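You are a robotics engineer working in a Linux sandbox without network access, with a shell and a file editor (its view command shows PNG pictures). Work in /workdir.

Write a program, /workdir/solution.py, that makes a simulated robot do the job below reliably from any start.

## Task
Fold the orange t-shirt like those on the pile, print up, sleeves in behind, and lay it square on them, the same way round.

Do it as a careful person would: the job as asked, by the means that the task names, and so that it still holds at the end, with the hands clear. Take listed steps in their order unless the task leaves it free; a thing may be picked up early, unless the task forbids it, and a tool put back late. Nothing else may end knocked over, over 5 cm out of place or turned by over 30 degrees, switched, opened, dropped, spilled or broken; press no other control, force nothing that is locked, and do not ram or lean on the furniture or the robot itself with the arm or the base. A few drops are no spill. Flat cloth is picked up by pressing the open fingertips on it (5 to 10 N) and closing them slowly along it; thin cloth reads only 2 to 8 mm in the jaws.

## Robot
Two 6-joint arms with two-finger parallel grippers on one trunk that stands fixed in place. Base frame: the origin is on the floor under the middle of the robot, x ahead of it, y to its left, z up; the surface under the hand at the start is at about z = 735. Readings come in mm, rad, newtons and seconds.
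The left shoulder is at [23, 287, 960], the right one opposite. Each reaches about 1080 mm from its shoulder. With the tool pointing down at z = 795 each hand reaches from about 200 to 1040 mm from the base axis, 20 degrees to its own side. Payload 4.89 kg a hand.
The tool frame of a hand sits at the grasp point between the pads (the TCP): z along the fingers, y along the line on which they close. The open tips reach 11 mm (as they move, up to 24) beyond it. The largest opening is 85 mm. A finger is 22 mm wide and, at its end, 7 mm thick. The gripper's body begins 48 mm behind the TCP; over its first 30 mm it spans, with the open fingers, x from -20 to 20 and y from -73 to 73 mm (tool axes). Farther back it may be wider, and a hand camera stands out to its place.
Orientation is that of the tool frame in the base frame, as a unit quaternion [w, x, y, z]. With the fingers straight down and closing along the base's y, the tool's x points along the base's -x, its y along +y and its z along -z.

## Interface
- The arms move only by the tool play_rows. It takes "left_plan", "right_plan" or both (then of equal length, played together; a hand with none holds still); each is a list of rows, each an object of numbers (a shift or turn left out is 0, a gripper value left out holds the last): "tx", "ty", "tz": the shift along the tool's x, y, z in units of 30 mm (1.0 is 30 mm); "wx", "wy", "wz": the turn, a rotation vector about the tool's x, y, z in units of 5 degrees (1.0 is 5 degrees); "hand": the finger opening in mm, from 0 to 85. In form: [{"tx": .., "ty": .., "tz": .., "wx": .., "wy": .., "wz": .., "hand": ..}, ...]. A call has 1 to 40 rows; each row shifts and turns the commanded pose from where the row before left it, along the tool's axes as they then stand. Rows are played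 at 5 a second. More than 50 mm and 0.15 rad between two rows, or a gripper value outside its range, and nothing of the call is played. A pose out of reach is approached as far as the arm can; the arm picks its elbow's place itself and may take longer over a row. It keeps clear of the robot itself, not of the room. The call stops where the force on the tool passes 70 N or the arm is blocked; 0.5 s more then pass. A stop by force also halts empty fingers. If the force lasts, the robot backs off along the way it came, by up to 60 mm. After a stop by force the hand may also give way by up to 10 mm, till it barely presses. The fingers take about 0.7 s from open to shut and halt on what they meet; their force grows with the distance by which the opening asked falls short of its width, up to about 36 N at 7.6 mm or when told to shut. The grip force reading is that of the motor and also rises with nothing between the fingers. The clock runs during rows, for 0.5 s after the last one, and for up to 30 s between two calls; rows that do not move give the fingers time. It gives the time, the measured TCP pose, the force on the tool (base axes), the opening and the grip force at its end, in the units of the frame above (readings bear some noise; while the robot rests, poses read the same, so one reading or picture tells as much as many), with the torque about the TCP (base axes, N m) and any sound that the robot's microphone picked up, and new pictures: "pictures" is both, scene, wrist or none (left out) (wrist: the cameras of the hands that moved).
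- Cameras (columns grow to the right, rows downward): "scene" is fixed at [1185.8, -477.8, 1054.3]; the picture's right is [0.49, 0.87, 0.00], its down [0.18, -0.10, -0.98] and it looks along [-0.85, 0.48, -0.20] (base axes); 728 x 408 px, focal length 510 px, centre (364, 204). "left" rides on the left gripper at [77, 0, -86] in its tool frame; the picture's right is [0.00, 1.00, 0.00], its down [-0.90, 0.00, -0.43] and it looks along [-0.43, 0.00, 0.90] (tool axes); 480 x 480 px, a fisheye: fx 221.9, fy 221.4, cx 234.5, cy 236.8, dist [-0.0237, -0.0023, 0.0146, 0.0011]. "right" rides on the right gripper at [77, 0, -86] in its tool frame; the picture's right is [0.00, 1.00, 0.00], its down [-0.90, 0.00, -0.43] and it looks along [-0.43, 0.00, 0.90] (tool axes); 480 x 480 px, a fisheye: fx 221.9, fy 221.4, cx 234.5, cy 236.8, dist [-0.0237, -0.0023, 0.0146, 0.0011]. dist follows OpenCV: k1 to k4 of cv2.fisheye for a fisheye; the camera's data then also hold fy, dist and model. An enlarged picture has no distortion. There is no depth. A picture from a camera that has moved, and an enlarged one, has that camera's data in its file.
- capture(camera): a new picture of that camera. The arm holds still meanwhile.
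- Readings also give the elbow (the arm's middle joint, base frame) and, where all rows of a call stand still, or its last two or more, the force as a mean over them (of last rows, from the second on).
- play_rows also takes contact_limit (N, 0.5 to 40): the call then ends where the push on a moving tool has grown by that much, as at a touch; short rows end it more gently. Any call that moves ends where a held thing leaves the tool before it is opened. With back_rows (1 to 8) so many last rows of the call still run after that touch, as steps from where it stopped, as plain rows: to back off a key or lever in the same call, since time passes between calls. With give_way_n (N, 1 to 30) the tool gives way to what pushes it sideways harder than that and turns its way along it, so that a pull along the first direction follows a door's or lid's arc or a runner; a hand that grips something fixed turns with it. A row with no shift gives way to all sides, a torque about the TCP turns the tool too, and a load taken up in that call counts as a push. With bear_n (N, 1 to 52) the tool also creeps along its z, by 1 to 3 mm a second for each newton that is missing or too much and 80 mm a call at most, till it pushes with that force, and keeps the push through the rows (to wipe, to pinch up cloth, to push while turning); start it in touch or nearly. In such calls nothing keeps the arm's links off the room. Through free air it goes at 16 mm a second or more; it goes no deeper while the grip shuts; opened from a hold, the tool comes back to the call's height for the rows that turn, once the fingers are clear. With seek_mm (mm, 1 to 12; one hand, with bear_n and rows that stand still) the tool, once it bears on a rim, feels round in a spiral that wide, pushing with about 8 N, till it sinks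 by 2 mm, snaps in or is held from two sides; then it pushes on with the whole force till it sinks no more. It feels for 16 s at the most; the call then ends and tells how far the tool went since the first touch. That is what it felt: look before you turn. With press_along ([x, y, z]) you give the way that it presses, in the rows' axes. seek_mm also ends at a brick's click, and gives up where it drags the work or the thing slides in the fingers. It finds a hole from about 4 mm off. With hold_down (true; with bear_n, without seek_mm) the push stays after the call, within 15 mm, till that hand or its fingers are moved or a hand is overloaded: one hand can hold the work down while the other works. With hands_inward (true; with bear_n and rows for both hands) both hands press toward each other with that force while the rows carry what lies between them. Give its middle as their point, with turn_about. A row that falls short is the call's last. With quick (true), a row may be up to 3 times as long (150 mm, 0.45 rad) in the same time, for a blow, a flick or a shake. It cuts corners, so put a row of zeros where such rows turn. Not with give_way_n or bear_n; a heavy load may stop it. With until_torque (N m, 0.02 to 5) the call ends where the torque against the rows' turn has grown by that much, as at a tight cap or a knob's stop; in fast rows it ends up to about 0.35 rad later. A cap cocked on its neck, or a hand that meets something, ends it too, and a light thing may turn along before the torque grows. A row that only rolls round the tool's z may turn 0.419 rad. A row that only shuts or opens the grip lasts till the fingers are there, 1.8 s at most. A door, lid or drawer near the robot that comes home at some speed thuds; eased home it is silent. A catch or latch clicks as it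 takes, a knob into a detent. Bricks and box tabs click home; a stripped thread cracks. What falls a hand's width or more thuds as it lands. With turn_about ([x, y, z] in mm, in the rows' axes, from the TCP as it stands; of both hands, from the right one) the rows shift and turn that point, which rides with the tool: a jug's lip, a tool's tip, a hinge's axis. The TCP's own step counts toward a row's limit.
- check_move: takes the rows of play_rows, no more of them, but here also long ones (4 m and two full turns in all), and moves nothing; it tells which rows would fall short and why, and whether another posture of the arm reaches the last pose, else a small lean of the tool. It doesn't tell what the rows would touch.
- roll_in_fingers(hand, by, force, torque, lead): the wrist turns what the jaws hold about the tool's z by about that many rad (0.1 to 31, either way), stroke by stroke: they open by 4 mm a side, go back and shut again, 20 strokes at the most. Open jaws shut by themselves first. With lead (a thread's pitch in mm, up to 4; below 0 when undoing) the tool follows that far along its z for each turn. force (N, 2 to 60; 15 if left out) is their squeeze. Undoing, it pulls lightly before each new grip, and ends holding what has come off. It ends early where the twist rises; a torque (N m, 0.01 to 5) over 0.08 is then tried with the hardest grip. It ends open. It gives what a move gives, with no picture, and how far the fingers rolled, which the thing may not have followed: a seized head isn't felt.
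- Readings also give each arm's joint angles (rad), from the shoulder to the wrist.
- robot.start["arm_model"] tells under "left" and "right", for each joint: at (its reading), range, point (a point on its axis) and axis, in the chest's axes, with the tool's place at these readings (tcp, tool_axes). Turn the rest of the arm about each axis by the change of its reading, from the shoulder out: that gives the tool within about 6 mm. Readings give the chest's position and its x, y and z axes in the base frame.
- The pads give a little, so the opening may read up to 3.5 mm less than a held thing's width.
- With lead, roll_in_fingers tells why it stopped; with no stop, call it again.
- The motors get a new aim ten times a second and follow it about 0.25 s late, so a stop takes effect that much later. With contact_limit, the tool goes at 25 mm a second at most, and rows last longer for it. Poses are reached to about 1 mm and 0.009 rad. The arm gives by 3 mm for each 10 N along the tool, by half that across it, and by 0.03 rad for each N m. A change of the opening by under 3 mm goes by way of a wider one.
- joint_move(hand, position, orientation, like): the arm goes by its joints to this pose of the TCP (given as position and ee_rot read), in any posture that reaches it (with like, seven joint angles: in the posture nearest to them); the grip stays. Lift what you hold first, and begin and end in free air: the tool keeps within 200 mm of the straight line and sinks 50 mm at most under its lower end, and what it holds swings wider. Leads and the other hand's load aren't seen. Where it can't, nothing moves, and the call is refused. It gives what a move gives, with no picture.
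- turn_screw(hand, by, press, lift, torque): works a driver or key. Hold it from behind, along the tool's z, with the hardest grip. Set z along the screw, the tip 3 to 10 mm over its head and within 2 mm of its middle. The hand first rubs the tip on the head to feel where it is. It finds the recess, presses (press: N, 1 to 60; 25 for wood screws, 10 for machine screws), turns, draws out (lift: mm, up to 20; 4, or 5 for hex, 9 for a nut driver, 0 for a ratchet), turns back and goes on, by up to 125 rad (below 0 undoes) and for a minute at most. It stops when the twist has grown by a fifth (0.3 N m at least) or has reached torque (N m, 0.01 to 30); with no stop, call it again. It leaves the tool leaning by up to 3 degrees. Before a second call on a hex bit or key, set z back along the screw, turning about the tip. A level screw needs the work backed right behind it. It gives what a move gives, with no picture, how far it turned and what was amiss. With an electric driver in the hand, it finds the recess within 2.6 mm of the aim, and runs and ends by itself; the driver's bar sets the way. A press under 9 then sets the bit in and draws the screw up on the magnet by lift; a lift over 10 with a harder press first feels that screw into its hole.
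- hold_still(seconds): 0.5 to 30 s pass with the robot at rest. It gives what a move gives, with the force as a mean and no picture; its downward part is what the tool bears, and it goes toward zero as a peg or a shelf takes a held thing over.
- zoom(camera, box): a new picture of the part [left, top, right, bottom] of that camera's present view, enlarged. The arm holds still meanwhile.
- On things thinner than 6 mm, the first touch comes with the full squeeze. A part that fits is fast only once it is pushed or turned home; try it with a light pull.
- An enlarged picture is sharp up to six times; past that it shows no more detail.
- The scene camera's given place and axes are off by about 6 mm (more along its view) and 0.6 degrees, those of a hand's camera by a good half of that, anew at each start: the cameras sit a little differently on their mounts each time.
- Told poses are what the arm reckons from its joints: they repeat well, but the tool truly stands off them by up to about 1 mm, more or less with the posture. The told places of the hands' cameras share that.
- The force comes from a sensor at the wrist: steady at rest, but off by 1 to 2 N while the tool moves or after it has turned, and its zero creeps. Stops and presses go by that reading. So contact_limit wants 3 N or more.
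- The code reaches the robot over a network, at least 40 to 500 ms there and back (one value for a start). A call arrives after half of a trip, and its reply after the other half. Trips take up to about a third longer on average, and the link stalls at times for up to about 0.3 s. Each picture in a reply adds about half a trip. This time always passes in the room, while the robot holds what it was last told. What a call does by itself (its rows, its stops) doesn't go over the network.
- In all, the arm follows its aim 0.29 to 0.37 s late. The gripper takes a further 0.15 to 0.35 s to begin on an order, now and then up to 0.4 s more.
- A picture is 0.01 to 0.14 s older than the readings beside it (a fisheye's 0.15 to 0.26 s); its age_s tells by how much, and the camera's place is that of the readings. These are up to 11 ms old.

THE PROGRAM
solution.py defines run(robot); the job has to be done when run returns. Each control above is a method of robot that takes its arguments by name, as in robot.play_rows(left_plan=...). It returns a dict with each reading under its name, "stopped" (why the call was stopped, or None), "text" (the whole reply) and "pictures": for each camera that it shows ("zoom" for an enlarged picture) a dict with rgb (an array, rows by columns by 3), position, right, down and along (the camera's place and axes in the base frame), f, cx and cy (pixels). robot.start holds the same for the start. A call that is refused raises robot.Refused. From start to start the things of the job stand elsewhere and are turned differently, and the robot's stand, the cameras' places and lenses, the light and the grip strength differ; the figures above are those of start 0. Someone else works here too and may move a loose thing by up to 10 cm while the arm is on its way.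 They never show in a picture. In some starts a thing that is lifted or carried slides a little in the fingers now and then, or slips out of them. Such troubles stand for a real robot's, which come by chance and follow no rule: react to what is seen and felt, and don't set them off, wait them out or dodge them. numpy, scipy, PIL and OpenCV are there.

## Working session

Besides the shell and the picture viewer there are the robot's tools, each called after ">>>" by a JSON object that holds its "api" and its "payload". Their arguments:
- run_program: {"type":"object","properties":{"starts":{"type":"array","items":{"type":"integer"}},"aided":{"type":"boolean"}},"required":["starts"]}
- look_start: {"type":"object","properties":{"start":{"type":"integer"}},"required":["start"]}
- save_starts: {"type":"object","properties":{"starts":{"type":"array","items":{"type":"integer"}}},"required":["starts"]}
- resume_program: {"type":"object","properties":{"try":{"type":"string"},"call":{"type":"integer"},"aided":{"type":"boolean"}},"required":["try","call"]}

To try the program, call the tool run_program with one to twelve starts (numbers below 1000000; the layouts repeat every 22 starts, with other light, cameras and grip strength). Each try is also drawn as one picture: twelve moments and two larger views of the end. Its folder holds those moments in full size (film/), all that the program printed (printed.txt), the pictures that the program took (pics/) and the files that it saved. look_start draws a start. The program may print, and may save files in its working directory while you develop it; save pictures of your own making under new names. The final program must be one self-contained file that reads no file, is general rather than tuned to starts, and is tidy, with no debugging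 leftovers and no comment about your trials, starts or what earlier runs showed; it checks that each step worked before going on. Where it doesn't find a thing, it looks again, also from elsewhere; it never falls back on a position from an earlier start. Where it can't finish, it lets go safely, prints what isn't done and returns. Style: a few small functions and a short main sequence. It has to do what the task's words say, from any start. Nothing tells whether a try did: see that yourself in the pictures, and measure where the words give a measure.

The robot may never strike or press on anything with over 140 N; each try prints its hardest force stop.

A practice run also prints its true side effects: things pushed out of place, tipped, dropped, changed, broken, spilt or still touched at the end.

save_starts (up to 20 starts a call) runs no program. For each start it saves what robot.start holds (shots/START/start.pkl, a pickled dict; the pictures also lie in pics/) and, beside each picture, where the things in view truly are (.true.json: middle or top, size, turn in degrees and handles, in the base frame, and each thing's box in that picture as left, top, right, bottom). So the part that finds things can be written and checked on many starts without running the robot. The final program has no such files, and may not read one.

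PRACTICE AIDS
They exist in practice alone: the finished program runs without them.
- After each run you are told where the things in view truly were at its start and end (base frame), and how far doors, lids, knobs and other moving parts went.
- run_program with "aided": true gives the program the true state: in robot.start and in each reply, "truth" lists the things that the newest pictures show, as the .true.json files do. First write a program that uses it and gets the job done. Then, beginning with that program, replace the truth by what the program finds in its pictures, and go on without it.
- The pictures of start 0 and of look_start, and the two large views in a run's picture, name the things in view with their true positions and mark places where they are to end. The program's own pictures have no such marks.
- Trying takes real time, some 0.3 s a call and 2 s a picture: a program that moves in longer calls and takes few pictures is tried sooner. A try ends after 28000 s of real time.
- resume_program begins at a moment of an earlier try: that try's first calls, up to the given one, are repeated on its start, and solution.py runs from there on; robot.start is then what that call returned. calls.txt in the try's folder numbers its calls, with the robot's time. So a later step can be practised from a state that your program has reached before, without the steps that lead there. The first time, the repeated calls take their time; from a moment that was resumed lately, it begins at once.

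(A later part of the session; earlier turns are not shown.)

```bash
cd /workdir; cat src/e_plan.py src/f_act.py src/g_shirt.py
```

```text
# ---------------------------------------------------------------- planning how the hands go

# A way is a hand's stops, from the pinch to where it has let go.
# A stop is the place of the shut fingertips (x, y, height), the heading of the held edge's outward normal,
# the hand's lean toward that side, and the play that heading and lean are allowed.
Path = namedtuple("Path", "way cost tcps axes balls")

# How far from the edge the fingers shut, how wide they open for it, and how thick the cloth lies there.
Grip = namedtuple("Grip", "bite opening thickness")
THIN, THICK, BULKY = Grip(27, 36, 4), Grip(27, 44, 12), Grip(36, 54, 14)

SIDE, TILT, SLANT, SWIVEL = np.array(list(product(
    (1, -1), *(DEG * np.r_[0, steps, -np.array(steps)] for steps in
               ([15, 28, 40, 52, 68, 85], [15, 30, 50, 75], [14, 30, 60]))))).T
TILTED = turn(-(SIDE * TILT)[:, None] * [1, 0, 0]) @ turn(SIDE[:, None] * np.pi / 2 * UP) @ np.diag([1, -1, -1])
SLANTED = turn(SLANT[:, None] * [0, 1, 0]) @ TILTED
SWIVELLED = turn(SWIVEL[:, None] * UP)


def crowding(gap, least, ample):
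    return np.where(gap < least, np.inf, np.clip((ample - gap) / (ample - least), 0, 1)**2)


def postures(room, hand, stop, pinching, other_arm):
    """The ways to hold a hand at a stop: their numbers, costs, joint angles, TCPs, axes and balls."""
    yaw, lean, play = stop[3:]
    cost = 0.6 * (SLANT**2 + SWIVEL**2) / play**2 + (1.5 if pinching else 0.02) * TILT**2
    fine = np.hypot(SLANT, SWIVEL) <= play
    picks = np.flatnonzero(fine & (SLANT == 0) & (abs(TILT) < 1) if pinching else fine)
    axes = turn(yaw * UP) @ SWIVELLED[picks] @ turn([0, lean, 0]) @ SLANTED[picks]
    q = joints_for(hand, stop[:3] + TABLE * UP - FINGERTIP * axes[..., 2], axes)
    picks, q = picks[in_range(q)], q[in_range(q)]
    tcps, axes, balls = arm_at(hand, q)
    cost = cost[picks] + crowding(room.clearance(balls), 6, 30) + 0.4 * crowding(q[:, 2], 0.2, 0.7)
    best = cost.argsort()[:240]
    cost = cost[best] + crowding(gap_between(balls[best], other_arm), 12, 50)
    return picks[best], cost, q[best], tcps[best], axes[best], balls[best]


def path_for(room, hand, way, other_arm=None):
    """The easiest chain of postures for one hand along a way, beside the other arm's path; None if there is none."""
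    parked = arm_at(HANDS[hand == "left"], PARKED)[2]
    layers, links = [], []
    for i, stop in enumerate(way):
        picks, cost, q, *poses = postures(room, hand, stop, i == 0, other_arm.balls[i] if other_arm else parked)
        if layers:
            last_picks, last_cost, last_q = layers[-1][:3]
            jumps = abs(q[:, None] - last_q)
            tilts = (TILT[picks, None] - TILT[last_picks]) / stop[5]
            steps = np.where((SIDE[picks, None] == SIDE[last_picks]) & (jumps.max(-1) < 1.2),
                             last_cost + 0.1 * (jumps**2).sum(-1) + 0.6 * tilts**2, np.inf)
            links.append(steps.argmin(1))
            cost = cost + steps.min(1)
        if not np.isfinite(cost).any():
            return None
        layers.append((picks, cost, q, *poses))
    chain = [cost.argmin()]
    for link in links[::-1]:
        chain.insert(0, link[chain[0]])
    return Path(way, cost.min(), *(np.array([layer[k][i] for layer, i in zip(layers, chain)]) for k in (3, 4, 5)))


def plan(room, ways):
    """Give each of one or two ways to a hand: the cost, infinite if it can't be done, and each hand's path."""
    best = np.inf, None
    for hands in permutations(HANDS, len(ways)):
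        if any(norm(homeward(hand, way[:, :2])).max() > 1100 for hand, way in zip(hands, ways)):
            continue
        paths, other = {}, None
        for hand, way in zip(hands, ways):
            paths[hand] = other = path_for(room, hand, way, other)
            if not other:
                break
        else:
            best = min(best, (sum(path.cost for path in paths.values()), paths), key=first)
    return best


def first(items):
    return items[0]


def easiest(options, enough=5, patience=250):
    """The cheapest of the first few workable (cost, ...) options."""
    workable = list(islice((option for option in islice(options, patience) if option[0] < np.inf), enough))
    if not workable:
        raise Setback("the hands can't get there")
    return min(workable, key=first)


def mirrored(points):
    """Points, or holds, of a thing's left half followed by those of its right half."""
    points = np.array(points, float)
    return np.concatenate([points, points[::-1] * [1, -1, -1][:points.shape[1]]])


def sites(room, left_half, pairs, margin):
    """Poses at which a shape lies on open table, with their costs, the most promising first.

    pairs are the points that the two hands are going to have to reach together.
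    """
    footprint = np.concatenate([trace([point, point * [1, -1]], 70) for point in trace(left_half, 45)])
    spots = GROUND[::12, ::12][room.open[::12, ::12] > 0]
    poses, costs = [], []
    for angle in np.arange(0, 360, 10) * DEG:
        left = value_at(room.open, spots[:, None] + placed(footprint, np.r_[0, 0, angle])).min(-1)
        points = spots[:, None, None] + placed(pairs, np.r_[0, 0, angle])
        far = [crowding(1070 - norm(homeward(hand, points)), 0, 300) for hand in HANDS]
        strain = (far[0] + far[1][..., ::-1]).min(-1).sum(-1)
        costs.append(3 * crowding(left, margin, margin + 60) + 2 * strain)
        poses.append(at(spots, angle))
    poses, costs = np.concatenate(poses), np.concatenate(costs)
    while np.isfinite(costs.min()):
        pose = poses[costs.argmin()]
        yield costs.min(), pose
        costs[(norm(poses[:, :2] - pose[:2]) < 35) & (abs(wrap(poses[:, 2] - pose[2])) < 0.2)] = np.inf


# ---------------------------------------------------------------- ways for the cloth

# A hold is where the fingertips shut on the cloth (x, y) and the heading of the outward normal of the edge there.

def within(pose, x, y=0.0, turned=0.0):
    """A pose that is given in another's frame."""
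    return np.r_[placed([x, y], pose), pose[2] + turned]


def way_through(hold, stops):
    """The way from a pinch through these stops; at its end the open hand slips off to the side to which it leans."""
    last = np.array(stops[-1])
    return np.array([[*hold[:2], 0, hold[2], 0, 0.55], *stops,
                     last + np.r_[30 * np.sign(last[4]) * toward(last[3]), 25, 0, 0, 0.6]])


def folding(hold, crease, height, lean, play, pull=0):
    """The way that turns cloth over a crease, which heads for the hold; the shirt may first be pulled that way."""
    x, y = relative(hold[:2], crease)
    skew = wrap(hold[2] - crease[2])
    stops = [[*placed([x + share * pull, y], crease), 60, hold[2], 0, play] for share in (0.2, 1) if pull]
    for share in np.linspace(0, 1, 7)[1:]:
        cos, sin = toward(share * np.pi)
        stops.append([*placed([0.9 * pull + x * cos, y], crease), 0.8 * x * sin + height * share,
                      crease[2] + skew * cos, -lean * share, play])
    return way_through(hold, stops)


def laying(holds, source, goal, flip, descent):
    """The ways that hang the cloth from the holds and trail it down, so that the frame source comes to lie at goal.

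    Both frames lie between the hands and head away from the cloth.
    descent lists how far before the goal and how high the hands go, with their lean and play.
    """
    sense = -1 if flip else 1
    top = within(goal, -descent[0][0])[:2]
    rise, play = descent[0][1], descent[0][3]
    risen = source[:2] + min(0.4, 0.4 * rise / (norm(top - source[:2]) + 1)) * (top - source[:2])
    shortest = wrap(goal[2] + np.pi * flip - source[2])
    for spin in [shortest] + [shortest - 2 * np.pi * np.sign(shortest)] * int(abs(shortest) > 2.4):
        course = [(np.r_[(source[:2] + risen) / 2, source[2]], 0.28 * rise, 0, 0.7 * play),
                  (np.r_[risen, source[2]], 0.7 * rise, 0, play)]
        for share in np.linspace(0, 1, int(max(abs(spin) / 0.6, norm(top - risen) / 220)) + 2)[1:]:
            course.append((np.r_[risen + share * (top - risen), source[2] + share * spin], rise + 35,
                           share * descent[0][2], play))
        course += [(np.r_[within(goal, -before)[:2], source[2] + spin], *rest) for before, *rest in descent]
        yield [way_through(hold, [[*placed(relative(hold[:2], source), pose), height, hold[2] + pose[2] - source[2],
                                   sense * lean, loose] for pose, height, lean, loose in course]) for hold in holds]
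# ---------------------------------------------------------------- looking

SURVEY = np.array([[-0.9, 0.05, 1.05, 1.1, 1.571, 0], [-0.35, 0.55, 0.6, 1.0, 1.571, 0],
                   [0.2, 0.0, 1.1, 1.1, 1.571, 0], [-0.2, -0.35, 1.4, 1.15, 1.571, 0]])


def view(arms, spot, height):
    """A picture of a spot on the table, from as nearly above it as a camera gets."""
    for back, hand in product(range(0, 900, 40), sorted(HANDS, key=lambda hand: norm(homeward(hand, spot)))):
        home = unit(homeward(hand, spot))
        x, z = unit(at(height * home, -back)), unit(at(-back * home, -height))
        axes = np.column_stack([x, np.cross(z, x), z])
        q = joints_for(hand, at(spot + back * home, TABLE + height) - axes @ CAMERA, axes)
        if in_range(q):
            arms.travel({hand: q})
            arms.set_fingers(HANDS, 85)
            return arms.picture(hand)
    raise Setback("no camera gets there")


def survey(arms):
    """Look over the whole table and find the pile."""
    pictures = []
    for q in SURVEY:
        arms.travel(dict.fromkeys(HANDS, q))
        pictures += [arms.picture(hand) for hand in HANDS]
    room = arms.room = Room(pictures)
    if not room.cloth.any():
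        raise Setback("no shirts in sight")
    middle = GROUND[room.cloth].mean(0)
    cloth, ink = cloth_in(min(pictures, key=lambda picture: norm(picture["position"][:2] - middle)), 34)
    look_at_pile(arms, room, find_pile(cloth & (depth_in(room.cloth) > -40), ink)[0][:2])
    return room


def look_at_pile(arms, room, spot):
    for height in (370, 480):
        cloth, ink = cloth_in(view(arms, spot, height), 34)
        pose, misfit = find_pile(cloth & (norm(GROUND - spot) < 300), ink)
        spot = pose[:2]
        if misfit < 6:
            return room.set_pile(pose)
    raise Setback("the pile is not to be made out")


def look_at_shirt(arms, room, spot, height=520, thickness=8):
    """Maps of the whole shirt and of what shows of its print."""
    for _ in range(3):
        picture = view(arms, spot, height)
        cloth, ink = cloth_in(picture, thickness)
        over_pile = GROUND + (picture["position"][:2] - GROUND) * PILE_HEIGHT / height
        cloth &= (np.minimum(room.off_pile, value_at(room.off_pile, over_pile)) > 3) & (room.free > -40)
        cloth = largest(ndimage.binary_opening(cloth, iterations=3))
        if cloth.sum() * CELL**2 < 9000:
            spot, height = room.pile[:2], 600
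            continue
        seen = colours_at(picture, at(GROUND, TABLE + thickness)).any(0)
        if seen[ndimage.binary_dilation(cloth, iterations=2)].all():
            break
        spot, height = np.array(cv2.minEnclosingCircle(np.float32(GROUND[cloth]))[0]), height + 40
    if cloth.sum() * CELL**2 < 2000:
        raise Setback("the shirt is not in sight")
    return cloth, ink & cloth


# ---------------------------------------------------------------- handling the cloth

PRESS = 7.0


def drift(picture, cloth, spot, thickness):
    """How far the cloth's edge near a spot lies from where the map has it."""
    near = GROUND[norm(GROUND - spot) < 55]
    colours = colours_at(picture, at(near[None], TABLE + thickness))[:, 0]
    orange, table = is_orange(colours), is_table(colours)
    shifts = np.mgrid[-24:25:2, -24:25:2].reshape(2, -1).T
    expected = value_at(np.float32(cloth), near - shifts[:, None])
    misfit = (expected * table + (1 - expected) * orange).mean(1) + 0.002 * norm(shifts)
    if misfit.min() > 0.25:
        raise Setback("the shirt is no longer where it was")
    return shifts[misfit.argmin()]


def pinch(arms, paths, cloth, grip):
    """Press the open fingertips down astride the edge and close them; the inner one keeps its place on the cloth."""
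    follow = grip.opening / 2 - 4
    arms.travel({hand: joints_for(hand, path.tcps[0] + 55 * UP, path.axes[0]) for hand, path in paths.items()})
    arms.set_fingers(paths, 85)
    landing, outward = {}, {}
    for hand, path in paths.items():
        stop, axes = path.way[0], path.axes[0]
        outward[hand] = at(unit(axes[:2, 1] * dot(axes[:2, 1], toward(stop[3]))), 0)
        off = drift(arms.picture(hand), cloth, stop[:2] + grip.bite * toward(stop[3]), grip.thickness)
        landing[hand] = path.tcps[0] + at(off, 11 * abs(axes[2, 0])) + follow * outward[hand]
    rest = {hand: arms.push(hand) for hand in paths}
    arms.shift({hand: landing[hand] + 22 * UP - arms.pose(hand)[0] for hand in paths}, speed=60, opening=grip.opening)
    arms.shift(dict.fromkeys(paths, (0.75 * grip.thickness - 25) * UP), contact_limit=12)
    for _ in range(12):
        pushes = {hand: arms.push(hand) - rest[hand] for hand in paths}
        if all(abs(push - PRESS) < 3 for push in pushes.values()):
            break
        arms.shift({hand: 0.4 * (push - PRESS) * UP for hand, push in pushes.items()})
    rows = {}
    for hand in paths:
        here, axes = arms.pose(hand)
        shut = here - follow * outward[hand]
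        rows[hand] = rows_along((here, axes), [shut, shut, shut + 10 * UP], [axes] * 3, [5, 3, 1])
        for row, width in zip(rows[hand], np.linspace(0.8 * grip.opening, 0, 5)):
            row["hand"] = float(width)
    arms.play(rows)
    if not all(map(arms.holds, paths)):
        raise Setback("the fingers caught no cloth")


def perform(arms, paths, cloth, grip, speed=220):
    """Pinch the shirt, lead it along the planned paths and let go of it."""
    try:
        pinch(arms, paths, cloth, grip)
        arrived = arms.move({hand: (path.tcps[1:-1], path.axes[1:-1]) for hand, path in paths.items()}, speed=speed)
        if not arrived or not all(map(arms.holds, paths)):
            raise Setback("the shirt slipped or the hands were stopped")
        arms.set_fingers(paths, 38)
        arms.move({hand: (path.tcps[-1:], path.axes[-1:]) for hand, path in paths.items()})
    except Setback:
        set_down(arms, paths)
        raise


def set_down(arms, hands):
    """Lower whatever is still held between the hands, and let go."""
    middle = np.mean([arms.pose(hand)[0] for hand in hands], 0)
    holding = {hand: arms.pose(hand)[0] for hand in hands if arms.holds(hand) and middle[2] > TABLE + 150}
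    if holding:
        arms.shift({hand: at((middle - here)[:2] * 0.4, TABLE + 130 - here[2]) for hand, here in holding.items()})
    arms.set_fingers(hands, 50)


# ---------------------------------------------------------------- the shirt

# Left halves of outlines, from the neck round to the middle of the lower edge; x points to the collar.
FLAT = np.array([[228, 0], [230, 35], [238, 57], [230, 70], [198, 170], [130, 285], [46, 230], [70, 178],
                 [-238, 165], [-238, 0]], float)
STRIP = np.array([*FLAT[:4], [219, 102], [-238, 90], [-238, 0]])
PACK = np.array([*STRIP[:5], [0, 96], [0, 0]]) - [119, 0]
DIAGONAL = 570.0


def outline(left_half, right_half):
    return trace(np.concatenate([left_half, right_half[::-1] * [1, -1]]))


class Shirt(namedtuple("Shirt", "pose depth printed", defaults=(None, False))):
    """The shirt's pose, a map of how deep each spot lies in it, and whether its print shows; or a pose to come."""

    def points(self):
        return GROUND[self.depth > 0]

    def hold(self, x, y, normal, grip=THIN):
        """The hold on the edge that runs near a point of the shirt, with the outward normal in degrees."""
        spot, steps = within(self.pose, x, y, normal * DEG), np.arange(-60, 46)
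        if self.depth is None:
            return within(spot, -grip.bite)
        inside = value_at(self.depth, spot[:2] + np.outer(steps, toward(spot[2]))) > 0
        return within(spot, steps[inside].max(initial=-60) - grip.bite)

    def ends(self, origin):
        """Holds at the outermost points, the farthest from origin first."""
        points, holds = self.points(), []
        hull = cv2.convexHull(np.float32(points))[:, 0]
        for point in hull[np.argsort(-norm(hull - origin))]:
            hold = within(np.r_[point, heading(point - points[norm(points - point) < 60].mean(0))], -THIN.bite)
            if all(norm(hold[:2] - other[:2]) > 45 for other in holds):
                holds.append(hold)
        return holds

    def fitted(self, line, pose):
        """The shirt with the pose at which this outline fits it, and how far off the worst tenth of the outline is."""
        pose = refine(line, self.depth, pose)
        return self._replace(pose=pose), np.percentile(abs(value_at(self.depth, placed(line, pose))), 90)


def top_edge(span):
    """The shirt's upper edge and the start of its cuffs, with the sleeves drooping so that their tips are span apart."""
    droop = np.arccos(np.clip((span / 2 - FLAT[3, 1]) / norm(FLAT[5] - FLAT[3]), 0, 1)) - 0.435
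    sleeve = np.array([FLAT[4], FLAT[5], 0.6 * FLAT[5] + 0.4 * FLAT[6]]) - FLAT[3]
    return np.concatenate([FLAT[:4], placed(sleeve, np.r_[FLAT[3], droop])])


def find_sleeves(shirt):
    """The shirt with the pose at which its upper edge fits best, that edge's left half, and the misfit."""
    hull = cv2.approxPolyDP(cv2.convexHull(np.float32(shirt.points())), 4, True)[:, 0]
    best = shirt, None, np.inf
    for left, right in permutations(hull, 2):
        if 470 < norm(left - right) < 600:
            edge = top_edge(norm(left - right))
            line = outline(edge[::-1], edge[::-1])
            pose = within(np.r_[(left + right) / 2, heading(left - right) - np.pi / 2], -edge[5, 0])
            pose = refine(line, shirt.depth, pose)
            depths = value_at(shirt.depth, placed(line, pose))
            misfit = abs(np.clip(depths, -50, 20)).mean()
            if misfit < best[2] and value_at(shirt.depth, placed([[100, 0]], pose)) > 0:
                best = shirt._replace(pose=pose), edge, misfit
    return best
```

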